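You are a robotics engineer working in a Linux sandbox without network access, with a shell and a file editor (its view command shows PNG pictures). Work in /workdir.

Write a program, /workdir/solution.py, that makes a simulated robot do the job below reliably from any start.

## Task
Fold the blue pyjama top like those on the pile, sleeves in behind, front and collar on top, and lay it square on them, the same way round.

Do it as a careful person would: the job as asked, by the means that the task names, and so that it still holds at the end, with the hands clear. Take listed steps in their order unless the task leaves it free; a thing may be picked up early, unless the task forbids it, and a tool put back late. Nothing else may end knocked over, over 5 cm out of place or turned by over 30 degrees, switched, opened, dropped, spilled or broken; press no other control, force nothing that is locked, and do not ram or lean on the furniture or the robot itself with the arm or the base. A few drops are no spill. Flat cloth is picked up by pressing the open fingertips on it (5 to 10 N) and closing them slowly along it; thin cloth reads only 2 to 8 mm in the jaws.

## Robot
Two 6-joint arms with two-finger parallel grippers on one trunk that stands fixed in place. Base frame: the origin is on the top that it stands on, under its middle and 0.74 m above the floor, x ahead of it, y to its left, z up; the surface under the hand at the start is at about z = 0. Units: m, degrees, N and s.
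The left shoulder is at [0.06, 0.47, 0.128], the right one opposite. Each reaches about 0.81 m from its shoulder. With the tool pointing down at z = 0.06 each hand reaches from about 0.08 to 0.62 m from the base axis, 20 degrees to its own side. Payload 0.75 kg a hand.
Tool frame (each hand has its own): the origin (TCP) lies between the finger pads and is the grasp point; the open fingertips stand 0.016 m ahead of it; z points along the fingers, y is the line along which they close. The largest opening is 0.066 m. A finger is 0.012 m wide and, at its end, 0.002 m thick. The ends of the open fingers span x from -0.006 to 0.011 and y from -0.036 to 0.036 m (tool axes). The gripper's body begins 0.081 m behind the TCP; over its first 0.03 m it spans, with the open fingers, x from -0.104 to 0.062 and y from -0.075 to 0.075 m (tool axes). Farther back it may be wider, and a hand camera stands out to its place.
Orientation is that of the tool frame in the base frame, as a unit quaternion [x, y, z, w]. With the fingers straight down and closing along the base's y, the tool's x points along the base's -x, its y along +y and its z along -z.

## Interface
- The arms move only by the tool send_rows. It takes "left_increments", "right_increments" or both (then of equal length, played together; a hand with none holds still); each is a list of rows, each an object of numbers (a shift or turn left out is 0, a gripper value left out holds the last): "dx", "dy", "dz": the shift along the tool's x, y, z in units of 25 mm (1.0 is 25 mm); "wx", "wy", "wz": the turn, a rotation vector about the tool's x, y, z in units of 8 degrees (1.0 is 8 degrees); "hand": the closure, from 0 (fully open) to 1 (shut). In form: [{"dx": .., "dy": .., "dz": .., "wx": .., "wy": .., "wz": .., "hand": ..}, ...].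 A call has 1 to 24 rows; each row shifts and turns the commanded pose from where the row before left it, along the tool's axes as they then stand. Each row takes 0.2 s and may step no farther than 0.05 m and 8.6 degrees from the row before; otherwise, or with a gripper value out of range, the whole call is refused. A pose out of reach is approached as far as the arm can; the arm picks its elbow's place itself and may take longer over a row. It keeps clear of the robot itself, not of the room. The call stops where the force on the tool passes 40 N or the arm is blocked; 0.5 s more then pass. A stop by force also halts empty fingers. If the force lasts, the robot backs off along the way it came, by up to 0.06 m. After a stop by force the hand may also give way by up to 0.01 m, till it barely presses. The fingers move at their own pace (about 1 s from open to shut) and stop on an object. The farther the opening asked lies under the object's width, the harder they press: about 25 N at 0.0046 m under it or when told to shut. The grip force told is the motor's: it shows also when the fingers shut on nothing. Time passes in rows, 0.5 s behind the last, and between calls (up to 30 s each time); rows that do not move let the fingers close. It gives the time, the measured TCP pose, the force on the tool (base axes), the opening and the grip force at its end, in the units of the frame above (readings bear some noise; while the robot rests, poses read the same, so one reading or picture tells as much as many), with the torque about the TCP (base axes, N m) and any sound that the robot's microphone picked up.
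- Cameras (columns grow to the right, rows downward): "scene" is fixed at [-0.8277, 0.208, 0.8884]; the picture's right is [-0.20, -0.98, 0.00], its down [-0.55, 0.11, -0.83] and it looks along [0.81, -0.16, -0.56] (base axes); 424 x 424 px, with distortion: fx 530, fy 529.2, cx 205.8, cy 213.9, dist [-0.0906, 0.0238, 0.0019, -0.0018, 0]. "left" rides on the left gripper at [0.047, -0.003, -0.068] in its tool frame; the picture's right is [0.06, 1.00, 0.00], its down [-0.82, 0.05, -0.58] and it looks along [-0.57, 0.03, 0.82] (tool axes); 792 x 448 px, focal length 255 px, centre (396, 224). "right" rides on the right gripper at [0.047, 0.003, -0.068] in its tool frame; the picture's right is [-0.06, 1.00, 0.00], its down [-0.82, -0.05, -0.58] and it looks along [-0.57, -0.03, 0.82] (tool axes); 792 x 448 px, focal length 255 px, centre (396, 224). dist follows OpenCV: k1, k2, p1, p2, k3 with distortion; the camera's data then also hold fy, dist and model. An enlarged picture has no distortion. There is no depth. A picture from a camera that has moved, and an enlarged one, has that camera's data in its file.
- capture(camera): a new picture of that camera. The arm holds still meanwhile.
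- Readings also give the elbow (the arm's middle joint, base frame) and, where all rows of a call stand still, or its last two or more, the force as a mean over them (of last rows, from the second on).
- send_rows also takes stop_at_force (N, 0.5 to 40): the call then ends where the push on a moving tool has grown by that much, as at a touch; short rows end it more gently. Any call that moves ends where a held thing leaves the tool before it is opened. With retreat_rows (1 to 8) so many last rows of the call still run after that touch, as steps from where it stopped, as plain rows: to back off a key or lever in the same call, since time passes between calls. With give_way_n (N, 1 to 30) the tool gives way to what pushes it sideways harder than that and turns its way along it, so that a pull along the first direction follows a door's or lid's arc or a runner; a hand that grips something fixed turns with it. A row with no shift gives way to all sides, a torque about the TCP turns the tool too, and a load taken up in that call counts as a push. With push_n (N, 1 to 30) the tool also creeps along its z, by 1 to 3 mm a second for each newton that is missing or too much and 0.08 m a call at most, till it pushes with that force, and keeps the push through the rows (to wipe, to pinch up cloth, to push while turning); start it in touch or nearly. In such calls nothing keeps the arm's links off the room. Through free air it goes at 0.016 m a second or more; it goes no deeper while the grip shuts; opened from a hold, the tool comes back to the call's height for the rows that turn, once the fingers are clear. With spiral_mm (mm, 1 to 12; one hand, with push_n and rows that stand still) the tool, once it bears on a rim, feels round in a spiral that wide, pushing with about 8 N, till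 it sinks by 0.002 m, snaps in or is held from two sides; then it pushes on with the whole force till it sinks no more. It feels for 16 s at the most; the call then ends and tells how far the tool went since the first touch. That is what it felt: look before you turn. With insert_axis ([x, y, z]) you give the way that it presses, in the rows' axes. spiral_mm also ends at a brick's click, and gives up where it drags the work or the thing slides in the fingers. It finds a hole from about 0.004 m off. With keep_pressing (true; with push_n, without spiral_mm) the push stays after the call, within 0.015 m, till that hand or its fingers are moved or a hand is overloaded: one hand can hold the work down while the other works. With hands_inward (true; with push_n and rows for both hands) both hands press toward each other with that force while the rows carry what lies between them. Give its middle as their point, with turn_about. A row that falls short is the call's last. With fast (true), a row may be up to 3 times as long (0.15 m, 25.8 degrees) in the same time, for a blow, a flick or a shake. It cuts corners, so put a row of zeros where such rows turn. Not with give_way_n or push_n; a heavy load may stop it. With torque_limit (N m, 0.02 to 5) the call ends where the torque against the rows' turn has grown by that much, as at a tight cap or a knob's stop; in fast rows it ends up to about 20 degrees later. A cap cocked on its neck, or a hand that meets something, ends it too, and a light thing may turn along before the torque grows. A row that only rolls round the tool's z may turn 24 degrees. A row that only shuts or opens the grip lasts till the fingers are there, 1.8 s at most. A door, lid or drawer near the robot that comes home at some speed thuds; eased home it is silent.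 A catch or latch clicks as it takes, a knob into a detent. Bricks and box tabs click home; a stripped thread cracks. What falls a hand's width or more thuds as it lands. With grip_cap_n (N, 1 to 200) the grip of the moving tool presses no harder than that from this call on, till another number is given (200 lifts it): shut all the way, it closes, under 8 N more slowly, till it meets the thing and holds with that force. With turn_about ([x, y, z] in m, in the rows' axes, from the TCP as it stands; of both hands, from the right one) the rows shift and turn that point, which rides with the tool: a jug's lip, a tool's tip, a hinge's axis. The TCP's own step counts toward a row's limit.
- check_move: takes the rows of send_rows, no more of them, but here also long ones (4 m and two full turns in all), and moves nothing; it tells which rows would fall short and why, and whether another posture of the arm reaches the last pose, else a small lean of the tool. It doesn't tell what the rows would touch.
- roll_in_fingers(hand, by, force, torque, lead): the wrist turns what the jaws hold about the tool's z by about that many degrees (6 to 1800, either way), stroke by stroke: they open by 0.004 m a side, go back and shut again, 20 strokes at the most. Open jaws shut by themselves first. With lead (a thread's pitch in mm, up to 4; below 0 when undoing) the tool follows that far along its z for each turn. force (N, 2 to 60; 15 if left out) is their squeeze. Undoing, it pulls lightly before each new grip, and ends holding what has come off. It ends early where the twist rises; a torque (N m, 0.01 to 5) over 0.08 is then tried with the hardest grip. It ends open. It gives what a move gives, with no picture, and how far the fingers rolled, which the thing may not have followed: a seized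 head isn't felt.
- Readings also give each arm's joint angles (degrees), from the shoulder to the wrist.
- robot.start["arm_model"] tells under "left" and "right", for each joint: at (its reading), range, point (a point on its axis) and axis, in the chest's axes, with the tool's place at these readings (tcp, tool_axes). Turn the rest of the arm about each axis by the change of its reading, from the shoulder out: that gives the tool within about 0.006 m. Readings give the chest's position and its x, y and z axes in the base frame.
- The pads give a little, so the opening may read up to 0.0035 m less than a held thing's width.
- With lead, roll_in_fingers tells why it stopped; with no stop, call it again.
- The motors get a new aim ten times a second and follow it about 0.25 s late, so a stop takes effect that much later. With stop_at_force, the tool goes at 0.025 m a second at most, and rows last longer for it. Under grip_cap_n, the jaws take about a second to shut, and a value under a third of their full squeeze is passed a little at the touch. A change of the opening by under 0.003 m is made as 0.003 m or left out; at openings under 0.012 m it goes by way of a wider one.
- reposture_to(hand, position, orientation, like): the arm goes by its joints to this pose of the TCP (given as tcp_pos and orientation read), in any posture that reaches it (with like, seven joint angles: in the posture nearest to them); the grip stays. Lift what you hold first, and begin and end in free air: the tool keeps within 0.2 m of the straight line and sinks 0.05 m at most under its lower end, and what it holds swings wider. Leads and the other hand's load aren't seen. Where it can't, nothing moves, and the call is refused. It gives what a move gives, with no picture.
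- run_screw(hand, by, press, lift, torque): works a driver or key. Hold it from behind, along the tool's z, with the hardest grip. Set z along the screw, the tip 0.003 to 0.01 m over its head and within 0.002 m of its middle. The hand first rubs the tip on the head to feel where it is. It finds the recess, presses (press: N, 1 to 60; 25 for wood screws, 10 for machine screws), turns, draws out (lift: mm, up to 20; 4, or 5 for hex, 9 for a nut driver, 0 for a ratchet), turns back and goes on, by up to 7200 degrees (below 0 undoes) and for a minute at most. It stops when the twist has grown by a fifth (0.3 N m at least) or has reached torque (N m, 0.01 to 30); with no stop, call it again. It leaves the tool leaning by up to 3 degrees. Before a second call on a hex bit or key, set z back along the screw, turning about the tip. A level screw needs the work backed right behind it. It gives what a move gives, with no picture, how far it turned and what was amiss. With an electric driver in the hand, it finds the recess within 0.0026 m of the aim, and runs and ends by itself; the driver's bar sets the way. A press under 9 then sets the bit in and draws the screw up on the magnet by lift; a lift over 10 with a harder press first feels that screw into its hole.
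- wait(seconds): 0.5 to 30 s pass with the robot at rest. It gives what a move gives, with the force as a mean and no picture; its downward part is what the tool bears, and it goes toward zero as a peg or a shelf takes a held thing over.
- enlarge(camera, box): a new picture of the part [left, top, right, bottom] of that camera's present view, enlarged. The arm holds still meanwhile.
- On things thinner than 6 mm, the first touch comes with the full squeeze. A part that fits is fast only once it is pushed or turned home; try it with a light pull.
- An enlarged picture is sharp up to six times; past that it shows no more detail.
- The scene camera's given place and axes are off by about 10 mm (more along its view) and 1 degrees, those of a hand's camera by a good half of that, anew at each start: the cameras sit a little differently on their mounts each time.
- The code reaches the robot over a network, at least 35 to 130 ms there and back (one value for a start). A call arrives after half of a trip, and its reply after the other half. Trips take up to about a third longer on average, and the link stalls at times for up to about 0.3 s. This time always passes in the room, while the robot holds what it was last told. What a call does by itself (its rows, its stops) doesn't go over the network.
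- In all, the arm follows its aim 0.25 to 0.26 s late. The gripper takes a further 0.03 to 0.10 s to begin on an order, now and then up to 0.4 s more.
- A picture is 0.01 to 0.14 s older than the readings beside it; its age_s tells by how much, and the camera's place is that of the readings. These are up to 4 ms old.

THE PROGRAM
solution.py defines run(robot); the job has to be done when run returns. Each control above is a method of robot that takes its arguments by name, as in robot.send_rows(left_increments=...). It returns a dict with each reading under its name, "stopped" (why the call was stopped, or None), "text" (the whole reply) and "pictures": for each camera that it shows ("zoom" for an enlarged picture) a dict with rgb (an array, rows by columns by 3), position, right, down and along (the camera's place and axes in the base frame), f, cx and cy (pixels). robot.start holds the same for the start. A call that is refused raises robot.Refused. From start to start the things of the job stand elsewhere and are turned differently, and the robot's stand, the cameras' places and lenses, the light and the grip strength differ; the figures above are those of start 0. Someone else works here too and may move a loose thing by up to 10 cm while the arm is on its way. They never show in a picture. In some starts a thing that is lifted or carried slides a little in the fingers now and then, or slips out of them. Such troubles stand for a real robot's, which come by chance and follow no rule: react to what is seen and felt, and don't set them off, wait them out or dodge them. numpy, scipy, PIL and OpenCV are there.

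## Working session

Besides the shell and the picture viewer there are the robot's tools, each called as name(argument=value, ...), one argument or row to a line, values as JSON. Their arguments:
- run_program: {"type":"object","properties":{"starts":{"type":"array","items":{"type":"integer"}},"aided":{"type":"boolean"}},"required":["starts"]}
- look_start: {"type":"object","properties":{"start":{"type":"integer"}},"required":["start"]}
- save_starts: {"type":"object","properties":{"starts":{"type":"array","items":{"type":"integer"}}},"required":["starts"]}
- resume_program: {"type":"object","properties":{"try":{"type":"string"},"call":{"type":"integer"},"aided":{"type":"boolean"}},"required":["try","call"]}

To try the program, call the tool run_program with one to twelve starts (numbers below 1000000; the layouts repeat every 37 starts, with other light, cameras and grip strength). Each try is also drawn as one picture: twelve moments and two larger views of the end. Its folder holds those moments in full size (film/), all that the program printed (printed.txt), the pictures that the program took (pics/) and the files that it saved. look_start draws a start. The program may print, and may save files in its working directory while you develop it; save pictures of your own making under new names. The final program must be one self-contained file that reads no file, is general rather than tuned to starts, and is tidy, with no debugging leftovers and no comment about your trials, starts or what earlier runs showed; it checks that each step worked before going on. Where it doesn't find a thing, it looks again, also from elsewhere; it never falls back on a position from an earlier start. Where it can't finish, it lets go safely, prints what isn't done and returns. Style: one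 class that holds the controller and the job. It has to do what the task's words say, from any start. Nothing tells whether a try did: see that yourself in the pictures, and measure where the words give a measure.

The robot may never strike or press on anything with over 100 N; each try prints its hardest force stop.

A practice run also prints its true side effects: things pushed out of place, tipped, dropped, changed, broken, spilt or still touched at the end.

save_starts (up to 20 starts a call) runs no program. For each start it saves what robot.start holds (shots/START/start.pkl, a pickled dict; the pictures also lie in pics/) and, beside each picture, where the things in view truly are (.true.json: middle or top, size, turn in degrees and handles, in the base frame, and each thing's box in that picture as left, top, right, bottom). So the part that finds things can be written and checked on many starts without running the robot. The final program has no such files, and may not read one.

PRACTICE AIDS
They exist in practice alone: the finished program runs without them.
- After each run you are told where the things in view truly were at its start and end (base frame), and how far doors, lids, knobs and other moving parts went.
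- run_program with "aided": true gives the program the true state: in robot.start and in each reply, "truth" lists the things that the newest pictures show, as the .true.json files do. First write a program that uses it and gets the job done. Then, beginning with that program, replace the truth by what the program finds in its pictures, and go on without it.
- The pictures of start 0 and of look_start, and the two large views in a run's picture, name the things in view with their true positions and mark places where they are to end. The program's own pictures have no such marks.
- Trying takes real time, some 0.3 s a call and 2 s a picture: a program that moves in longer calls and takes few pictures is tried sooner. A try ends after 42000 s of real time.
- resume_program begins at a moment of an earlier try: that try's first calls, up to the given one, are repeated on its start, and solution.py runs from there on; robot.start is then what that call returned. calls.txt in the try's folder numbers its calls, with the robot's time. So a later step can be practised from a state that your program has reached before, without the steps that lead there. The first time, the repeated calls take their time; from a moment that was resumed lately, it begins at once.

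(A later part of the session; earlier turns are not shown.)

```bash
cd /workdir && cat src/b_ctrl.py
```

```text
class Folder:
    """The arms' controller and the folding job."""

    def __init__(self, robot):
        self.robot = robot
        self.state = robot.start
        self.errors = {hand: np.zeros(12) for hand in SIDES}
        self.command = {hand: self.read_pose(hand) for hand in SIDES}
        self.lead = {hand: np.zeros(6) for hand in SIDES}  # how far the joints' commands run ahead of their aims
        self.seat = {}
        for hand in SIDES:
            p, axes = self.command[hand]
            picture = robot.start["pictures"][hand]
            self.seat[hand] = (axes.T @ (picture["position"] - p), axes.T @ self.camera_axes(picture))
        self.white = {hand: None for hand in SIDES}
        self.brightest = {hand: np.zeros((448, 792), np.float32) for hand in SIDES}
        self.pile = None  # x, y and yaw of the pile as last seen
        self.pile_home = None  # where the pile belongs
        self.sights = []  # for each place at which the pile has stood, the sights of its print
        self.side = 1  # the sign of y on the pile's side of the table
        self.edge = WORK_DEPTH  # x of the table's far edge
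        self.cloth = np.zeros(MAP_SHAPE, bool)  # the cells that the blue top covered at the last look
        self.push_table = None  # see push_styles

    # ------------------------------------------------------------------- poses

    def read_pose(self, hand):
        return (np.array(self.state[hand + "_tcp_pos"], float),
                Rotation.from_quat(self.state[hand + "_orientation"]).as_matrix())

    def true_joints(self, hand, pose):
        q = inverse(hand, *pose)
        if np.isnan(q).any():
            q = np.array(self.state[hand + "_joint angles"])[[0, 1, 3, 4, 5, 6]]
        return q + self.errors[hand][:6]

    def pose(self, hand):
        """Where the hand truly is."""
        return forward(hand, self.true_joints(hand, self.read_pose(hand)))

    def aim(self, hand):
        """Where the hand is meant to be, in true terms."""
        return forward(hand, self.true_joints(hand, self.command[hand]) - self.lead[hand])

    def gap(self, hand):
        return self.state[hand + "_finger_gap"]

    @staticmethod
    def cheapest(hand, p, axes, cost):
        """Of many poses, the one of least cost that the arm reaches."""
        p, axes = np.broadcast_to(p, axes.shape[:-1]).reshape(-1, 3), axes.reshape(-1, 3, 3)
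        cost = np.where(reaches(hand, p, axes), np.ravel(cost), np.inf)
        if not np.isfinite(cost).any():
            raise GiveUp(f"the {hand} hand cannot reach {p[0].round(2)}")
        return p[cost.argmin()], axes[cost.argmin()]

    def nearest(self, hand, p, axes):
        """The pose, leant over as little as the arm demands."""
        tilt, swing = np.meshgrid(np.arange(0, 112, 2.0), np.arange(-180, 180, 30.0))
        toward = rot(2, heading(p - SHOULDER[hand]) + swing)
        turned = toward @ rot(1, -tilt) @ np.swapaxes(toward, -1, -2) @ axes
        return self.cheapest(hand, p, turned, tilt * (1 + 0.3 * np.abs(np.sin(np.radians(swing)))))

    def facing(self, hand, p, lean=0.0):
        """A pose in the arm's own plane that leans outward by about lean."""
        return self.nearest(hand, np.asarray(p, float), tool(heading(p - SHOULDER[hand]), lean))

    def home(self, hand):
        return self.facing(hand, [0.30, 0.36 * SIGN[hand], 0.32])

    def aside(self, hand):
        return self.facing(hand, [0.33, 0.52 * SIGN[hand], 0.36], 20)

    def lifted(self, hands, height):
        return {hand: self.nearest(hand, self.aim(hand)[0] + height * UP, self.aim(hand)[1]) for hand in hands}

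    @staticmethod
    def fingertip_offers(hand, place, along, lean, play, roll=0):
        """Poses and costs for fingertips at a place that lean along a heading and close across it, give or take play."""
        yaw, tilt, flip = (a.ravel() for a in np.meshgrid(np.arange(-play, play + 1, 10.0), np.arange(-40, 56, 5.0), [0, 180]))
        p, axes = touching(place[:2], tool(along + yaw, tilt, roll + flip), place[2])
        cost = np.abs(tilt - lean) + 0.5 * np.abs(yaw) + 0.15 * np.abs(inverse(hand, p, axes)[..., 5])
        return p, axes, np.where(reaches(hand, p + 0.07 * UP, axes), 20 * cost, np.inf)

    @staticmethod
    def pair(offers):
        """Of each hand's offers (positions, axes, costs), the cheapest two that are in reach and clear of each other."""
        poses, costs = {}, {}
        for hand, (p, axes, cost) in offers.items():
            lowest = (arm_balls(hand, p, axes)[0][..., 2] - BALL_RADII).min(-1)
            cost = cost + 8 * (45 - inverse(hand, p, axes)[:, 2]).clip(0) ** 2
            order = np.argsort(cost)
            order = order[(reaches(hand, p, axes) & (lowest > np.minimum(p[:, 2] - 0.03, 0.12)))[order]]
            order = np.r_[order[:30], order[30:430:8]]
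            poses[hand], costs[hand] = (p[order], axes[order]), cost[order]
        room = separation([part[:, None] for part in poses["left"]], poses["right"])
        total = np.where(room > 0.022, costs["left"][:, None] + costs["right"], np.inf)
        if not np.isfinite(total).any():
            raise GiveUp("the hands cannot reach there together")
        chosen = np.unravel_index(total.argmin(), total.shape)
        return {hand: (poses[hand][0][index], poses[hand][1][index]) for hand, index in zip(SIDES, chosen)}

    def carrying(self, holds, before):
        """Poses that hold cloth at points, like those before. Each hand is to lean along a heading by a given angle.

        Leaning otherwise twists the cloth in its plane, so a hand short of reach rather cants to the side.
        """
        lean, cant, yaw = (a.ravel() for a in np.meshgrid(np.arange(-40, 106, 5.0), np.arange(-100, 101, 5.0), [-14, 0, 14]))
        offers = {}
        for hand, (point, along, wanted, weight) in holds.items():
            axes = rot(2, along + yaw) @ rot(0, cant) @ tool(0, lean)
            turn = np.degrees(Rotation.from_matrix(before[hand][1].T @ axes).magnitude())
            cost = weight * (lean - wanted) ** 2 + 0.5 * cant ** 2 + 4 * yaw ** 2 + 0.4 * turn ** 2
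            offers[hand] = (point - 0.008 * axes[..., 2], axes, cost)
        return self.pair(offers)

    # ------------------------------------------------------------------ motion

    def play(self, paths, grip=None, **options):
        """Send each hand through its true poses, one a row. Tells whether it got there."""
        rows = {hand: np.array([inverse(hand, *pose) for pose in path]) for hand, path in paths.items()}
        if any(np.isnan(q).any() for q in rows.values()):
            raise GiveUp("a hand's way leaves its reach")
        count = len(next(iter(rows.values())))
        closure = [None] * count if grip is None else np.broadcast_to(grip, count)
        for first in range(0, count, 24):
            increments = {hand + "_increments": [self.row(hand, q, shut) for q, shut in
                                                 zip(rows[hand][first:first + 24], closure[first:])] for hand in rows}
            self.state = self.robot.send_rows(**increments, **options)
            if not self.follow(paths):
                return False
        return True

    def row(self, hand, q, closure):
        """The row that takes an arm to true joint angles, leading each joint by as much as it trails."""
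        change = (2 * (q - inverse(hand, *self.aim(hand)))).clip(-FRICTION / 2, FRICTION / 2)
        self.lead[hand] = (self.lead[hand] + change).clip(-FRICTION, FRICTION)
        pose = forward(hand, q - self.errors[hand][:6] + self.lead[hand])
        p, axes = self.command[hand]
        shift = axes.T @ (pose[0] - p) / 0.025
        turn = Rotation.from_matrix(axes.T @ pose[1]).as_rotvec(degrees=True) / 8
        self.command[hand] = pose
        row = dict(zip(("dx", "dy", "dz", "wx", "wy", "wz"), map(float, (*shift, *turn))))
        return row if closure is None else dict(row, hand=float(closure))

    def follow(self, hands):
        """Take over the measured pose as the command where the robot has done so."""
        astray = any(np.linalg.norm(self.read_pose(hand)[0] - self.command[hand][0]) > 0.045 for hand in hands)
        if self.state["stopped"] or astray or "measured one" in self.state["text"]:
            for hand in hands:
                self.command[hand], self.lead[hand] = self.read_pose(hand), np.zeros(6)
            return False
        return True

    @staticmethod
    def swinging(hand, start, end):
        """A curve (from 0..1 to poses) on which the joints turn evenly."""
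        qa, qb = inverse(hand, *start), inverse(hand, *end)
        return lambda t: forward(hand, qa + t[:, None] * (qb - qa))

    def straight(self, hand, start, end):
        """A curve on which the TCP keeps to a line."""
        spin = Rotation.from_matrix(start[1].T @ end[1]).as_rotvec()

        def curve(t):
            axes = start[1] @ Rotation.from_rotvec(t[:, None] * spin).as_matrix()
            if np.linalg.norm(spin) > np.radians(75):
                axes = self.swinging(hand, start, end)(t)[1]
            return start[0] + t[:, None] * (end[0] - start[0]), axes
        return curve

    def route(self, goals, shape, step=0.04, turn=7.2):
        """Rows through successive goals ({hand: pose}), none longer than step and turn."""
        now = {hand: self.aim(hand) for hand in SIDES if any(hand in goal for goal in goals)}
        paths = {hand: [] for hand in now}
        fine = np.linspace(0, 1, 25)
        for goal in goals:
            curves = {hand: shape(hand, now[hand], goal.get(hand, now[hand])) for hand in now}
            effort = np.full(len(fine) - 1, 1e-9)
            for p, axes in (curve(fine) for curve in curves.values()):
                angle = np.degrees(Rotation.from_matrix(np.swapaxes(axes[:-1], 1, 2) @ axes[1:]).magnitude())
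                effort = np.max([effort, np.linalg.norm(np.diff(p, axis=0), axis=1) / step, angle / turn], axis=0)
            total = np.r_[0, np.cumsum(effort)]
            times = np.interp(np.linspace(0, total[-1], int(np.ceil(total[-1])) + 1)[1:], total, fine)
            for hand in now:
                paths[hand] += zip(*curves[hand](times))
                now[hand] = paths[hand][-1]
        return paths

    def move(self, *goals, step=0.04, grip=None):
        return self.play(self.route(goals, self.straight, step), grip)

    def stacked(self, paths):
        """Each hand's positions and axes along its way, from where it is now."""
        return {hand: [np.array(part) for part in zip(self.aim(hand), *paths.get(hand, []))] for hand in SIDES}

    def is_free(self, paths):
        """Whether ways keep off the robot, off each other and above the things on the table."""
        poses = self.stacked(paths)
        rooms = [separation(poses["left"], poses["right"]) - 0.03]
        for hand in paths:
            centres = arm_balls(hand, *poses[hand])[0]
            rooms += [clearance(hand, *poses[hand]) - 0.012, (centres[..., 2] - BALL_RADII).min(-1) - 0.125,
                      WORK_DEPTH - (centres[..., 0] + BALL_RADII).max(-1)]
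        return all(room.min() > min(0, room[0], room[-1]) - 0.008 for room in rooms) and rooms[0][-1] > -0.02

    def travel(self, goal, grip=None):
        """Go through free air: at once, one hand after the other, or by way of home; fast if the arms keep apart."""
        for _ in range(3):
            singles = [{hand: pose} for hand, pose in goal.items()]
            homes = {hand: self.home(hand) for hand in SIDES}
            plans = list(itertools.product(([goal], singles, singles[::-1], [homes, goal]), (self.swinging, self.straight)))
            plan = next((plan for plan in plans if self.is_free(self.route(*plan))), plans[-2])
            fast = bool(separation(*self.stacked(self.route(*plan)).values()).min() > 0.06)
            paths = self.route(*plan, 0.08, 17.0) if fast else self.route(*plan)
            if self.play({hand: path + path[-1:] for hand, path in paths.items()}, grip, fast=fast):
                return
        raise GiveUp("the arms are blocked")

    def hold_still(self, hands, closure, **options):
        return self.play({hand: [self.aim(hand)] * len(closure) for hand in hands}, closure, **options)

    def press(self, hands, closure, force):
        """Push the fingertips down while the jaws take the given closures."""
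        before = {hand: self.command[hand] for hand in hands}
        if self.hold_still(hands, closure, push_n=force):
            for hand, (p, axes) in before.items():
                self.command[hand] = (p + axes[:, 2] * ((self.read_pose(hand)[0] - p) @ axes[:, 2] + 0.008), axes)

    def feel_along(self, hand, way, axes):
        """Lead the fingertips through points one by one, making up for the distance by which the hand trails."""
        lead = np.zeros(3)
        for point in way:
            goal = touching(point[:2], axes, point[2])[0]
            self.move({hand: self.nearest(hand, goal + lead, axes)}, step=0.02)
            lead = (lead + 0.7 * (goal - self.pose(hand)[0])).clip(-0.014, 0.014)

    def holding(self):
        return all(self.gap(hand) > HELD for hand in SIDES)

    def pinch(self, poses, openings, nudges, force=6.0, least=HELD):
        """Press on the poses and gather cloth. Tells whether both hands hold enough.

        A hand that does not tries again from the next opening, with its spot moved by its nudge.
        """
        hands = list(poses)
        self.travel({hand: self.nearest(hand, p + 0.1 * UP, axes) for hand, (p, axes) in poses.items()},
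                    closure_for(openings[0]))
        for attempt, opening in enumerate(openings):
            start = closure_for(opening)
            if attempt:
                self.hold_still(hands, [start])
            spots = {hand: poses[hand][0] + at(attempt * nudges[hand], 0.0) for hand in hands}
            self.move({hand: self.nearest(hand, spots[hand] + 0.022 * UP, poses[hand][1]) for hand in hands}, step=0.03)
            lag = {hand: (spots[hand] - self.pose(hand)[0]).clip(-0.008, 0.008) for hand in hands}
            self.move({hand: self.nearest(hand, spots[hand] + at(lag[hand], 0.002), poses[hand][1]) for hand in hands})
            self.press(hands, np.r_[np.full(4, start), np.linspace(start, 1, 2 + int(opening / 0.018))[1:]], force)
            if any(self.gap(hand) > 0.012 for hand in hands):
                self.hold_still(hands, [1.0, 1.0])
            hands = [hand for hand in hands if self.gap(hand) < least]
            if not hands:
                break
        return not hands

    def release(self, opening, rise=0.09):
        self.hold_still(SIDES, np.full(2, closure_for(opening)))
        self.move(self.lifted(SIDES, rise))

    # ----------------------------------------------------------------- cameras

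    @staticmethod
    def camera_axes(picture):
        return Rotation.from_matrix(np.c_[picture["right"], picture["down"], picture["along"]]).as_matrix()

    def camera(self, hand, q, errors):
        """True place and axes of a hand's camera for joint readings q."""
        p, axes = forward(hand, q + errors[:6])
        place, turn = self.seat[hand]
        return p + axes @ (place + errors[6:9] / 1000), axes @ turn @ Rotation.from_rotvec(errors[9:], True).as_matrix()

    def look(self, hand, box=None):
        """A picture of a hand's camera, whole or a box enlarged, with the camera's true pose."""
        if box is None:
            picture = self.robot.capture(camera=hand)["pictures"][hand]
        else:
            picture = self.robot.enlarge(camera=hand, box=box)["pictures"]["zoom"]
        axes = self.camera_axes(picture) @ self.seat[hand][1].T
        q = self.true_joints(hand, (picture["position"] - axes @ self.seat[hand][0], axes)) - self.errors[hand][:6]
        view = dict(hand=hand, q=q, rgb=picture["rgb"], f=picture["f"],
                    centre=np.array([picture["cx"], picture["cy"]]) - 0.5)
        view["origin"], view["axes"] = self.camera(hand, q, self.errors[hand])
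        view["white"] = self.table_colour(view)
        return view

    def settle_at(self, poses):
        """Come to rest in free air, where the readings also show how the command has drifted."""
        self.travel(poses, 0.0)
        self.state = self.robot.wait(seconds=0.5)
        for hand in poses:
            told, read = inverse(hand, *self.command[hand]), inverse(hand, *self.read_pose(hand))
            self.command[hand] = forward(hand, told + 0.25 * np.nan_to_num(read + self.lead[hand] - told))

    def table_colour(self, view):
        """The bare table's colour in a picture; its last known colour if too little of it shows."""
        rows, cols = np.mgrid[2:view["rgb"].shape[0]:4, 2:view["rgb"].shape[1]:4]
        spots = on_plane(view, np.stack([cols, rows], -1))
        rgb = view["rgb"][rows, cols].astype(np.float32) + 1
        known = self.white[view["hand"]]
        tint = rgb / (1.0 if known is None else known / known.max())
        grey = tint.max(-1) < (1.35 if known is None else 1.15) * tint.min(-1)
        grey &= (np.abs(spots[..., 0] - 0.18) < 0.18) & (np.abs(spots[..., 1]) < 0.6)
        grey &= rgb.mean(-1) > 0.5 * np.percentile(rgb.mean(-1), 90)
        if grey.sum() > 500:
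            self.white[view["hand"]] = np.median(rgb[grey], axis=0)
        elif known is None:
            return np.percentile(rgb, 85, axis=(0, 1)).astype(np.float32)
        return self.white[view["hand"]]

    @staticmethod
    def box_around(pixels, margin):
        """The smallest box of the picture's shape that holds the pixels."""
        low, high = np.min(pixels, 0) - margin, np.max(pixels, 0) + margin
        size = np.array([792, 448]) * np.clip(((high - low) / [792, 448]).max(), 0.2, 1.0)
        corner = np.clip((low + high - size) / 2, 0, [792, 448] - size)
        return [int(round(v)) for v in (*corner, *(corner + size))]

    def poses_that_show(self, hand, place, radius):
        """Joint angles, drawn at random, at which the camera sees a disc on the table clear of the fingers."""
        random = np.random.default_rng(0)
        p = random.uniform([0.12, -0.16, 0.16], [0.44, 0.62, 0.44], (30000, 3)) * [1, SIGN[hand], 1]
        axes = tool(heading(p - SHOULDER[hand]) + random.uniform(-60, 60, len(p)), random.uniform(-35, 45, len(p)),
                    random.uniform(-120, 120, len(p)))
        rim = place + at(radius * direction(np.arange(0, 360, 90)), 0.0)
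        eye = p + axes @ self.seat[hand][0]
        seen = (rim - eye[:, None]) @ axes @ self.seat[hand][1]
        u, v = np.moveaxis(seen[..., :2] / np.maximum(seen[..., 2:], 1e-3), -1, 0)
        shows = ((np.abs(u) < 1.2) & (v > -0.82) & ((v < -0.25) | (np.abs(u) < 0.4 + 0.3 * v)) & (v < 0.6)).all(-1)
        shows &= (eye - place)[:, 2] > 0.5 * np.linalg.norm(eye - place, axis=1)
        p, axes = p[shows], axes[shows]
        q = inverse(hand, p, axes)
        easy = (q[:, 4] > 20) & (np.abs(q[:, 3]) < 60) & (np.abs(q[:, 5]) < 130) & ((p - HAND * axes[..., 2])[:, 0] > 0.15)
        return q[easy & reaches(hand, p, axes, 0.04)]

    # ------------------------------------------------------------- calibration

    def sight_pile(self, hand):
        """Picture the pile. Gives its rough place and, if they show, its stars' pixels."""
        view = self.look(hand)
        self.brightest[hand] = np.maximum(self.brightest[hand], sum(colours(view)) / 3)
        pink = largest_blob(closed(pink_mask(colours(view)), 2))
        if pink.sum() < 250:
            return None, None
        pixels = np.argwhere(pink)[:, ::-1]
        place = on_plane(view, pixels, 0.045).mean(0)
        view = self.look(hand, self.box_around(pixels, 8))
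        match = match_stars(view, largest_blob(pink_mask(colours(view))), 0.048)
        if match is None:
            return place, None
        return place, dict(view, rgb=None, stars=match[0], pixels=match[1])

    def find_pile(self):
        """Search the table with both cameras for the pile."""
        for x, y, yaw in ((0.30, 0.34, -10), (0.20, 0.25, -20), (0.40, 0.45, 0), (0.32, 0.15, -60)):
            self.travel({hand: (np.array([x, y * SIGN[hand], 0.33]), tool(yaw * SIGN[hand], -2)) for hand in SIDES}, 0)
            places = [self.sight_pile(hand)[0] for hand in SIDES]
            places = [place for place in places if place is not None]
            if places:
                return max(places, key=lambda place: abs(place[1]))
        raise GiveUp("no pile is in sight")

    @staticmethod
    def star_points(pile):
        return STARS @ rot(2, pile[2]).T + [pile[0], pile[1], 0.0]

    def star_rays(self, hand, q, errors, points):
        origin, axes = self.camera(hand, q, errors)
        v = (points - origin) @ axes
        return v[:, :2] / v[:, 2:]

    def telling_poses(self, hand, place, count, batch):
        """Poses, out of a batch of those that show the pile, that together tell most about the arm's errors."""
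        points = self.star_points([place[0], place[1], 0.0])
        offers = []
        for q in self.poses_that_show(hand, place, 0.1)[batch::3][:100]:
            base = self.star_rays(hand, q, np.zeros(12), points)
            slope = [self.star_rays(hand, q, 0.01 * e * ERROR_SPREAD, points) - base for e in np.eye(12)]
            slope += [self.star_rays(hand, q, np.zeros(12), points + 0.001 * e) - base for e in np.eye(3)[:2]]
            slope = np.array(slope).reshape(14, -1) / 0.01 / 0.003
            offers.append((q, slope @ slope.T))
        chosen, knowledge = [], np.eye(14)
        while offers and len(chosen) < count:
            q, gain = offers.pop(int(np.argmax([np.linalg.slogdet(knowledge + gain)[1] for _, gain in offers])))
            chosen.append(q)
            knowledge = knowledge + gain
        ordered = [inverse(hand, *self.aim(hand))]
        while chosen:
            ordered.append(chosen.pop(int(np.argmin([np.abs(q - ordered[-1]).max() for q in chosen]))))
        return [forward(hand, q) for q in ordered[1:]]

    def fit_errors(self):
        """Fit both arms' errors and the pile's poses to all sights. Gives the latest sights' misses in degrees."""
        tips = {hand: finger_tips(self.brightest[hand]) for hand in SIDES}
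        x = np.zeros(24)
        for first, *_ in self.sights:
            yaw, shift = fit_rigid(STARS[first["stars"], :2], on_plane(first, first["pixels"], 0.048)[:, :2])
            x = np.r_[x, shift, yaw]

        def misses(x):
            errors = dict(zip(SIDES, x[:24].reshape(2, 12)))
            return [self.star_rays(s["hand"], s["q"], errors[s["hand"]], self.star_points(pile)[s["stars"]])
                    - (s["pixels"] - s["centre"]) / s["f"]
                    for pile, sights in zip(x[24:].reshape(-1, 3), self.sights) for s in sights]

        def residuals(x):
            parts = [miss.ravel() / 0.003 for miss in misses(x)] + [x[:24] / np.tile(ERROR_SPREAD, 2)]
            for hand, errors in zip(SIDES, x[:24].reshape(2, 12)):
                if tips[hand] is not None:
                    place, turn = self.seat[hand]
                    v = (FINGER_TIPS - place - errors[6:9] / 1000) @ turn
                    v = v @ Rotation.from_rotvec(errors[9:], True).as_matrix()
                    seen = (tips[hand] - [395.5, 223.5]) / 255.3
                    parts.append((v[:, :2] / v[:, 2:] - seen).ravel() / 0.006)
            return np.concatenate(parts)

        for loss in ("linear", "soft_l1"):
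            x = least_squares(residuals, x, loss=loss, f_scale=2.0, x_scale="jac", max_nfev=30).x
        self.errors = dict(zip(SIDES, x[:24].reshape(2, 12)))
        self.pile_home, self.pile = x[24:27], x[-3:]
        return np.array([np.degrees(np.abs(miss).mean()) for miss in misses(x)[-len(self.sights[-1]):]])

    def gather_sights(self, place, sights):
        """Look at the print on the pile from many poses of each arm."""
        for hand in sorted(SIDES, key=lambda hand: -SIGN[hand] * place[1]):
            self.travel({OTHER[hand]: self.aside(OTHER[hand]), hand: self.home(hand)})
            for batch, count in enumerate((7, 3, 3)):
                for pose in self.telling_poses(hand, place, count, batch):
                    self.settle_at({hand: pose})
                    sights += filter(None, self.sight_pile(hand)[1:])
                if sights:
                    self.fit_errors()
                    place = at(self.pile, 0.045)
                if sum(sight["hand"] == hand for sight in sights) >= 6:
                    break

    def calibrate(self):
        """Learn where hands, cameras and the pile truly are, from the pile where it now stands."""
        before = self.errors
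        for attempt in range(3):
            place = at(self.pile, 0.045) if self.sights and not attempt else self.find_pile()
            sights = []
            self.sights.append(sights)
            self.gather_sights(place, sights)
            if sights:
                good = [sight for sight, miss in zip(sights, self.fit_errors()) if miss < 0.3]
                if len(good) >= len(sights) - 2 and all(sum(s["hand"] == hand for s in good) >= 3 for hand in SIDES):
                    sights[:] = good
                    self.fit_errors()
                    return
            self.sights.pop()
            self.errors = before
        raise GiveUp("the cameras cannot be calibrated on the pile")

    # ------------------------------------------------------ the table from above

    def from_above(self, view, z):
        """A picture laid onto the map of the table: its colours, and where it shows anything."""
        pixels, depth = project(view, at(MAP, z))
        pixels = pixels.astype(np.float32)
        rgb = cv2.remap(view["rgb"].astype(np.float32) / view["white"], pixels, None, cv2.INTER_LINEAR)
        free = (~grown(self.brightest[view["hand"]] < 0.55, 4)).astype(np.uint8)
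        shown = cv2.remap(free, pixels, None, cv2.INTER_NEAREST) > 0
        return rgb, shown & (depth > 0.05) & (pixels > 1).all(-1) & (pixels < [790, 446]).all(-1)

    def overlook(self, hand, spot):
        """A pose whose camera sees a band along x through the spot, clear of the fingers."""
        tilt, height, back = np.meshgrid(np.arange(-4, 56, 4), np.arange(0.32, 0.53, 0.03), [0.0, 0.04, 0.08, 0.12])
        axes = tool(-90 * SIGN[hand], tilt)
        ray = axes @ rot(1, -8) @ UP
        p = at(spot + back[..., None] * unit([0.28, 0.25 * SIGN[hand]] - spot), 0.0)
        p = p + ray * (height / ray[..., 2])[..., None] - axes @ self.seat[hand][0]
        return self.cheapest(hand, p, axes, np.abs(tilt) - 120 * height + 500 * back)

    def survey(self, centre):
        """The table from above around a spot, each cell from its steepest view. Notes where the blue top lies."""
        steepest, mosaic = np.zeros(MAP_SHAPE), np.zeros(MAP_SHAPE + (3,), np.float32)
        bare = np.zeros(MAP_SHAPE, bool)
        for inner in SIDES:
            offsets = {hand: SIGN[hand] * (0.08 if hand == inner else 0.31) for hand in SIDES}
            self.settle_at({hand: self.overlook(hand, centre + np.array([0.0, offsets[hand]])) for hand in SIDES})
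            for hand in SIDES:
                view = self.look(hand)
                rgb, shown = self.from_above(view, 0.004)
                steep = shown * view["origin"][2] / np.linalg.norm(MAP - view["origin"][:2], axis=2).clip(0.05)
                steep[grown(opened((rgb.max(2) < 0.3) & ~blue_mask(rgb), 4), 3)] *= 0.01
                mosaic[steep > steepest] = rgb[steep > steepest]
                steepest = np.maximum(steepest, steep)
                bare |= (steep > 1.2) & (rgb.min(2) > 0.4) & ~grown(solid(blue_mask(rgb) | ~shown), 2)
        self.cloth = largest_blob(opened(solid(blue_mask(mosaic)) & ~bare, 2))
        return mosaic

    def overhead(self, hand, place, height):
        """A pose whose camera looks down on a place from straight above, or nearly, between the open fingers."""
        yaw, tilt, far = np.meshgrid(np.arange(0, 360, 15.0), np.arange(0, 40, 3.0), height + np.array([0, -0.03, -0.06]))
        toward = rot(2, heading(place - SHOULDER[hand]))
        axes = toward @ rot(1, -tilt) @ toward.T @ tool(yaw, 16)
        p = place - far[..., None] * (axes @ rot(1, -16) @ UP) - axes @ self.seat[hand][0]
        q = inverse(hand, p, axes)
        return self.cheapest(hand, p, axes, tilt - 150 * far + 0.04 * (np.abs(q[..., 3]) + np.abs(q[..., 5])))
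```

```bash
cd /workdir && cat src/c1_push.py src/c2_spread.py src/c3_fold.py
```

```text
    # -------------------------------------------------------- sliding the pile

    def viewpoint(self, hand, radius):
        """Poses from which a hand looks steeply down on the pile, with the other one out of its way."""
        place = at(self.pile, PILE_TOP)
        q = self.poses_that_show(hand, place, radius)
        if not len(q):
            return {hand: self.home(hand)}
        p, axes = forward(hand, q)
        slant = np.linalg.norm((p + axes @ self.seat[hand][0] - place)[:, :2], axis=1) / p[:, 2]
        best = np.argmin(slant + np.abs(q - inverse(hand, *self.aim(hand))).max(1) / 400)
        return {hand: (p[best], axes[best]), OTHER[hand]: self.aside(OTHER[hand])}

    def locate_pile(self, hand):
        """See where the pile now stands by its outline, from more than one side if need be."""
        for viewer, radius in ((hand, 0.14), (hand, 0.18), (OTHER[hand], 0.16)):
            self.settle_at(self.viewpoint(viewer, radius))
            rgb, shown = self.from_above(self.look(viewer), 0.045 if self.cloth.any() else 0.07)
            inside = pink_mask(np.moveaxis(rgb, -1, 0)) | green_mask(rgb) | (blue_mask(rgb) & ~self.cloth.any())
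            found = fit_square(solid(inside & shown), shown & ~grown(self.cloth, 5), self.pile)
            if found is not None:
                self.pile = found
                return
        raise GiveUp("the pile is not in sight")

    def push_styles(self, tips):
        """For fingertip poses (x, y, heading), a bit for each of the PUSH_STYLES in which a hand can stand there."""
        corner, size, shape = np.array([-0.12, -0.7, 0.0]), np.array([0.02, 0.02, 15.0]), (33, 71, 24)
        if self.push_table is None:
            grid = np.moveaxis(np.indices(shape), 0, -1) * size + corner
            self.push_table = np.zeros(shape, np.uint8)
            for bit, (hand, style) in enumerate(PUSH_STYLES):
                fit = [reaches(hand, *pushing_pose(grid, style, z), 0.018) for z in (PUSH_LEVEL, 0.11)]
                self.push_table[fit[0] & fit[1]] |= 1 << bit
            self.push_table[[0, -1]] = self.push_table[:, [0, -1]] = 0
        x, y, turn = np.moveaxis(np.rint((tips - corner) / size).astype(int), -1, 0)
        return self.push_table[x.clip(0, shape[0] - 1), y.clip(0, shape[1] - 1), turn % shape[2]]

    def pile_room(self):
        """A function that tells how much room piles have from everything else and from the table's edge."""
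        taken = self.cloth | (np.linalg.norm(MAP, axis=2) < POST_FOOT[0]) | (np.abs(MAP[..., 0] - 0.24) > 0.31)
        for hand in SIDES:
            taken |= np.linalg.norm(MAP - SHOULDER[hand][:2], axis=2) < ARM_BASE[0] - 0.01
        distance = CELL * (ndimage.distance_transform_edt(~taken) - ndimage.distance_transform_edt(taken))
        rim = np.array([(a, b) for a in np.linspace(-1, 1, 5) for b in np.linspace(-1, 1, 5) if 1 in (abs(a), abs(b))])

        def room(piles):
            points = piles[..., None, :2] + HALF * rim @ rot(2, -piles[..., 2])[..., :2, :2]
            return np.minimum(on_map(distance, points).min(-1), self.edge - 0.07 - piles[..., 0])
        return room

    def plan_push(self, goal):
        """The first of the fewest pushes that take the pile to the goal: its side, curve, length and styles."""
        room = self.pile_room()
        margin = min(0.022, room(self.pile) - 0.003, room(goal) - 0.003)
        off_cloth = ~grown(self.cloth, 22)
        side, curve, length = np.meshgrid(np.arange(4), PUSH_CURVES, np.arange(0, 0.25, 0.015), indexing="ij")
        piles, firsts, seen, best = self.pile[None], None, set(), (pose_miss(self.pile, goal) - 0.01, None)
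        for depth in range(7):
            ends, tips = pushed(piles[:, None, None, None], side, curve, length)
            tips[..., 0, :2] -= 0.035 * direction(tips[..., 0, 2])
            styles = self.push_styles(tips) * on_map(off_cloth, tips) * (room(ends) > margin)
            styles = np.bitwise_and.accumulate(styles, axis=-1) * (length > 0)
            found = np.nonzero(styles)
            ends = ends[found]
            if not len(ends):
                break
            if firsts is None:
                firsts = np.c_[side[found[1:]], curve[found[1:]], length[found[1:]], styles[found]]
            else:
                firsts = firsts[found[0]]
            miss = pose_miss(ends, goal) + 0.004 * depth
            if miss.min() < best[0]:
                best = (miss.min(), firsts[miss.argmin()])
            if best[0] < 0.016 + 0.004 * depth:
                break
            order = np.argsort(miss)
            cells = np.rint(at(ends[order], wrap(ends[order, 2] - goal[2])) / [0.02, 0.02, 8]) @ [1e6, 1e3, 1]
            fresh = [index for index in np.sort(np.unique(cells, return_index=True)[1]) if cells[index] not in seen]
            seen.update(cells[fresh[:600]])
            piles, firsts = ends[order[fresh[:600]]], firsts[order[fresh[:600]]]
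        return best[1]

    def push(self, side, curve, length, styles):
        """Slide the pile along an arc with the tips of the open fingers. Gives the hand that did it."""
        ends, tips = pushed(self.pile, side, curve, np.linspace(0, length, 2 + int(length / 0.02)))
        before, after = (at(tip[:2] - back * direction(tip[2]), tip[2])
                         for tip, back in ((tips[0], 0.035), (tips[-1], 0.02)))
        way = np.vstack([before, before, tips, after, after])
        levels = np.r_[0.11, np.full(len(way) - 2, PUSH_LEVEL), 0.11]
        offers = []
        for bit, (hand, style) in enumerate(PUSH_STYLES):
            if int(styles) >> bit & 1:
                p, axes = pushing_pose(way, style, levels)
                reach = np.linalg.norm(p - SHOULDER[hand], axis=1).max()
                offers.append((10 * (~reaches(hand, p, axes, 0.008)).sum() + reach + 0.08 * (bit // 2), hand, p, axes))
        _, hand, p, axes = min(offers, key=lambda offer: offer[0])
        poses = [{hand: self.nearest(hand, *pose)} for pose in zip(p, axes)]
        self.travel({**poses[0], OTHER[hand]: self.aside(OTHER[hand])}, 0.0)
        self.move(poses[1], step=0.03)
        self.move(*poses[2:-1], step=0.02)
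        self.move(poses[-1])
        self.pile = ends[-1]
        return hand

    def slide_pile(self, goal, near_enough):
        """Push the pile to a pose, looking at it after every push. Tells whether it got there."""
        for _ in range(12):
            plan = self.plan_push(goal) if pose_miss(self.pile, goal) > near_enough else None
            if plan is None:
                break
            self.locate_pile(self.push(*plan))
        return pose_miss(self.pile, goal) < 1.6 * near_enough

    def stand(self):
        """Where the pile stands while the top is folded: in both hands' reach, its collar toward the middle."""
        return np.array([min(0.26, self.edge - 0.12), 0.205 * self.side, 90.0 + 90.0 * self.side])

    def stage_pile(self):
        """Slide the pile to its stand, unless it is there or the top is in the way. Tells whether it moved."""
        if pose_miss(self.pile, self.stand()) < 0.035 or self.pile_room()(self.stand()) < -0.01:
            return False
        if self.pile_room()(self.stand()) < 0.03 and self.cloth.sum() * CELL ** 2 < 0.05:
            return False
        self.slide_pile(self.stand(), 0.022)
        if len(self.sights) < 2:
            self.calibrate()
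        return True

    # ------------------------------------------------------- spreading the top

    def find_top(self):
        """Look for the blue top all over the table, then at it from right above."""
        for y in (-0.1, 0.1, -0.25):
            if self.cloth.sum() * CELL ** 2 < 0.008:
                self.survey(np.array([0.3, y * self.side]))
        if self.cloth.sum() * CELL ** 2 < 0.008:
            raise GiveUp("the blue top is not in sight")
        self.survey(MAP[self.cloth].mean(0).clip([0.2, -0.2], [0.3, 0.2]))

    def take_cuffs(self):
        """Pinch the cloth at its two farthest ends, keeping off the pile and the table's edge."""
        from_pile = np.abs((MAP - self.pile[:2]) @ rot(2, self.pile[2])[:2, :2]).max(-1) - HALF
        free = self.cloth & (from_pile > 0.015) & (MAP[..., 0] < self.edge - 0.015)
        if free.sum() * CELL ** 2 < 0.004:
            raise GiveUp("the blue top cannot be picked up where it lies")
        spots = dict(zip(SIDES, farthest_spots(free)))
        inward = {hand: unit(spots[OTHER[hand]] - spots[hand]) for hand in SIDES}
        poses = self.pair({hand: self.fingertip_offers(hand, at(spots[hand], 0.0), heading(inward[hand]), 20, 40)
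                           for hand in SIDES})
        return self.pinch(poses, (0.066, 0.066), {hand: 0.018 * inward[hand] for hand in SIDES}, 3.5)

    def clothesline(self, x, y, z, half, lean=15):
        return {hand: self.facing(hand, [x, y + SIGN[hand] * half, z], lean) for hand in SIDES}

    def stretch(self, y):
        """Lift the cloth and draw it out between the hands, unless it pulls at them. Tells if both still hold it."""
        self.move(self.lifted(SIDES, 0.06), self.clothesline(0.3, y, 0.25, 0.15, 30), step=0.042)
        for half in (0.21, 0.25, 0.285, 0.315, HALF_SPAN):
            if not self.holding():
                return False
            self.move(self.clothesline(0.32, y, min(0.42, half + 0.12), half, 40), step=0.042)
            if sum(SIGN[hand] * (self.aim(hand)[0] - self.pose(hand)[0])[1] for hand in SIDES) > 0.024:
                return False
        return self.holding()

    def spread(self, toward):
        """Hang the top by its cuffs and lay it down doubled over, its collar toward +x or -x."""
        y, hem = -0.115 * self.side, min(0.16, self.edge - 0.27) if toward < 0 else min(0.48, self.edge - 0.02)
        way = [self.clothesline(max(hem - toward * on, 0.125), y, z, HALF_SPAN) for on, z in SPREAD_WAY]
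        way.append(self.clothesline(hem - toward * 0.22, y - 0.035 * self.side, 0.09, 0.235))
        if self.take_cuffs() and self.stretch(y) and self.move(way[0]):
            self.move(*way[1:], step=0.035)
        self.let_go()

    def see_top(self, toward):
        mosaic = self.survey(np.array([0.3, -0.115 * self.side]))
        return measure_top(self.cloth, mosaic, np.array([toward, 0.0]))

    def align(self, top):
        """Draw the yoke over the body by both sides of its collar, till that lies at the hem."""
        along, shift = top["axes"][:, 0], top["length"] - top["star"] - COLLAR
        yaw, tilt, roll = (a.ravel() for a in np.meshgrid([-10, 0, 10], np.arange(-40, 41, 5.0), [0, 180]))
        offers, nudges = {}, {}
        for out in (top["axes"][:, 1], -top["axes"][:, 1]):
            hand = SIDES[int(out[1] < 0)]
            spot = top["origin"] + (top["star"] + NECK_PINCH[0]) * along + NECK_PINCH[1] * out
            p, axes = touching(spot, tool(heading(-out) + yaw, tilt, roll))
            offers[hand] = (p, axes, tilt ** 2 + yaw ** 2 + 0.05 * inverse(hand, p, axes)[:, 5] ** 2)
            nudges[hand] = 0.004 * out - 0.006 * along
        if self.pinch(self.pair(offers), NECK_OPENINGS, nudges, NECK_FORCE):
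            poses = {hand: self.aim(hand) for hand in SIDES}
            self.move(*[{hand: self.nearest(hand, at(p[:2] + on * along + [0, 0.003 * SIGN[hand]], z), axes)
                         for hand, (p, axes) in poses.items()}
                        for on, z in ((0, 0.07), (shift - 0.01, 0.066), (shift + 0.008, 0.024))], step=0.025)
        self.release(0.03)

    def lay_out(self):
        """Spread the top and even it up, looking at it after every step. Gives its measures."""
        for toward in -self.side * np.array([1, 1, -1, 1]):
            self.find_top()
            self.spread(toward)
            top = self.see_top(toward)
            if self.stage_pile():
                top = self.see_top(toward)
            for _ in range(3):
                if top and top["length"] - top["star"] - COLLAR > 0.018:
                    self.align(top)
                    top = self.see_top(toward)
            if top:
                return top
        raise GiveUp("the blue top does not come to lie flat")

    def let_go(self):
        """Open the hands and lift them clear; what they hold up in the air is first lowered beside the pile."""
        if any(self.gap(hand) < 0.02 and self.aim(hand)[0][2] > 0.15 for hand in SIDES):
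            half = max(abs(self.aim("left")[0][1] - self.aim("right")[0][1]) / 2, 0.1)
            self.move(self.clothesline(0.27, -0.12 * self.side, self.aim("left")[0][2].clip(0.3, 0.45), min(half, 0.2)),
                      self.clothesline(0.27, -0.14 * self.side, 0.12, min(half, 0.2)))
        self.release(0.066)

    # --------------------------------------------------- folding onto the pile

    def spot_pile(self):
        """See exactly where the pile stands, by its print."""
        for hand in sorted(SIDES, key=lambda hand: -SIGN[hand] * self.side):
            self.settle_at(self.viewpoint(hand, 0.12))
            sight = self.sight_pile(hand)[1]
            if sight:
                seen = [on_plane(sight, pixel, STARS[star, 2])[:2] for pixel, star in zip(sight["pixels"], sight["stars"])]
                yaw, shift = fit_rigid(STARS[sight["stars"], :2], np.array(seen))
                self.pile = np.r_[shift, yaw]
                return
        self.locate_pile(hand)

    def fold_onto_pile(self, top):
        """Pinch the top along one side fold, hang it over the pile and lay it down in pleats. Tells if it held."""
        toward, sign = top["axes"][:, 0], np.sign(top["axes"][1, 1] * self.side)
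        inner, outer = SIDES[self.side > 0], SIDES[self.side < 0]
        ends = {inner: min(top["star"] + SIDE_PINCH[0], top["length"] - 0.02), outer: FOLD_MARGIN}
        span, off_middle = ends[inner] - ends[outer], (ends[inner] + ends[outer] - top["length"]) / 2
        start, facing = heading(toward), {inner: 180, outer: 0}
        lying, goal = top["origin"] + top["length"] / 2 * toward, start + wrap(self.pile[2] + 90 - start)
        yaw, lean = (a.ravel() for a in np.meshgrid(np.arange(-30, 31, 5.0), np.arange(-45, 46, 2.5)))
        last = grips = self.pair({hand: (*touching(top["origin"] + top["axes"] @ [ends[hand], sign * SIDE_PINCH[1]],
                                                   tool(start + facing[hand] + yaw, lean)),
                                         0.3 * (lean - SIDE_LEAN) ** 2 + 4 * yaw ** 2) for hand in SIDES})
        leans = {hand: np.degrees(np.arcsin(grips[hand][1][:2, 2] @ direction(start + facing[hand]))) for hand in SIDES}
        stages = [[(lying + moved * (self.pile[:2] - lying), start + turned * (goal - start), across, 0, z, 0, 0)
                   for moved, turned, across, z in RISE]]
        stages += [[(self.pile[:2], goal, across, on, PILE_TOP + z, tilt, skew) for across, on, z, tilt, skew in stage]
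                   for stage in [HANG] + PLEATS]
        for stage in stages:
            for index, (middle, angle, across, on, z, tilt, skew) in enumerate(stage):
                ahead, out = direction(angle), sign * direction(angle + 90)
                centre = at(middle + (on + off_middle) * ahead + across * out, z)
                half = at(np.sqrt(span ** 2 - tilt ** 2 - skew ** 2) * ahead - skew * out, -tilt) / 2
                last = stage[index] = self.carrying({inner: (centre + half, angle + 180, leans[inner], 1.0),
                                                     outer: (centre - half, angle, leans[outer], 4.0)}, last)
        nudges = {hand: 0.004 * way * toward - 0.004 * sign * top["axes"][:, 1] for hand, way in ((inner, 0), (outer, 1))}
        if not (self.pinch(grips, LINE_OPENINGS, nudges, least=ALL_LAYERS) and self.move(*stages[0], step=0.04)
                and self.holding()):
            self.let_go()
            return False
        self.move(*stages[1], step=0.02)
        self.lay(stages[2:])
        self.hold_still(SIDES, [0.6, 0.6])
        swept = {hand: (self.aim(hand)[0] + at(SWEEP * out, 0.0), self.aim(hand)[1]) for hand in SIDES}
        self.move(*[{hand: self.nearest(hand, p - back * axes[:, 2], axes) for hand, (p, axes) in swept.items()}
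                    for back in (0.0, 0.04)], step=0.02)
        self.move(self.lifted(SIDES, 0.08))
        return True

    def lay(self, pleats):
        self.state = self.robot.wait(seconds=1.0)
        self.move(*sum(pleats, []), step=0.022)

    def outline(self):
        """The cells that the blue top covers on the pile, in the pile's axes."""
        hand = SIDES[self.side < 0]
        self.settle_at({hand: self.overhead(hand, at(self.pile, 0.07), 0.42), OTHER[hand]: self.aside(OTHER[hand])})
        rgb, shown = self.from_above(self.look(hand), 0.062)
        cells = MAP[largest_blob(opened(solid(blue_mask(rgb) & shown), 3))]
        return (cells - self.pile[:2]) @ rot(2, self.pile[2])[:2, :2]

    def tuck(self, side, place, reach, edge):
        """Scoop up what peeks out at a place on one side of the folded top, and push it in just above the pile."""
        axes, rim, clear = rot(2, self.pile[2] + 90 * side)[:2, :2], HALF + 0.018, max(reach, HALF) + 0.025
        profile = [(clear, 0.13), (clear, 0.038), (rim, 0.038), (rim, TUCK_LEVEL + 0.003)]
        profile += [(out, TUCK_LEVEL) for out in np.linspace(rim, edge - TUCK_DEPTH, 5)[1:]]
        way = [at(self.pile[:2] + axes @ [out, place], z) for out, z in profile + [(clear, TUCK_LEVEL + 0.003)]]
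        hand = SIDES[self.side < 0]
        p, leans, cost = self.fingertip_offers(hand, way[1], heading(-axes[:, 0]), TUCK_LEAN, 20, 90)
        if not np.isfinite(cost[reaches(hand, p, leans)]).any():
            return
        lean = self.cheapest(hand, p, leans, cost)[1]
        self.travel({hand: self.nearest(hand, *touching(way[0][:2], lean, way[0][2]))}, 1.0)
        self.feel_along(hand, way[1:], lean)
        self.move(self.lifted([hand], 0.08))

    def neaten(self):
        """Tuck in what peeks out of the folded top, most first. Tells whether it lies square on the pile."""
        strokes = np.array([1, 2, 1, 4])
        while True:
            cells = self.outline()
            if not len(cells):
                return False
            places, reach, edges = np.transpose([side_profile(cells, side) for side in range(4)])
            peeks = reach - np.maximum(edges, HALF - 0.008)
            excess = (peeks - PEEKS) * (strokes > 0) * (peeks < 0.09)
            if excess.max() <= 0:
                return (peeks < np.maximum(PEEKS, 0.015)).all() and (np.abs(edges - HALF) < 0.025).all()
            side = excess.argmax()
            strokes[side] -= 1
            self.tuck(side, places[side], reach[side], min(edges[side], HALF + 0.005))

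    # ----------------------------------------------------------------- the job

    def fold(self):
        """Fold the top onto the pile. Tells whether it lies there neatly."""
        self.calibrate()
        self.side = 1 if self.pile[1] > 0 else -1
        self.edge = far_edge(self.survey(np.array([0.3, -0.08 * self.side])))
        self.locate_pile(SIDES[self.side < 0])
        self.stage_pile()
        for _ in range(3):
            top = self.lay_out()
            self.spot_pile()
            if self.fold_onto_pile(top):
                self.cloth[:] = False
                return self.neaten()
        raise GiveUp("the blue top keeps slipping from the fingers")

    def put_pile_back(self):
        """Slide the pile back to where it stood. Tells whether it is there."""
        return self.slide_pile(self.pile_home, 0.022)
```

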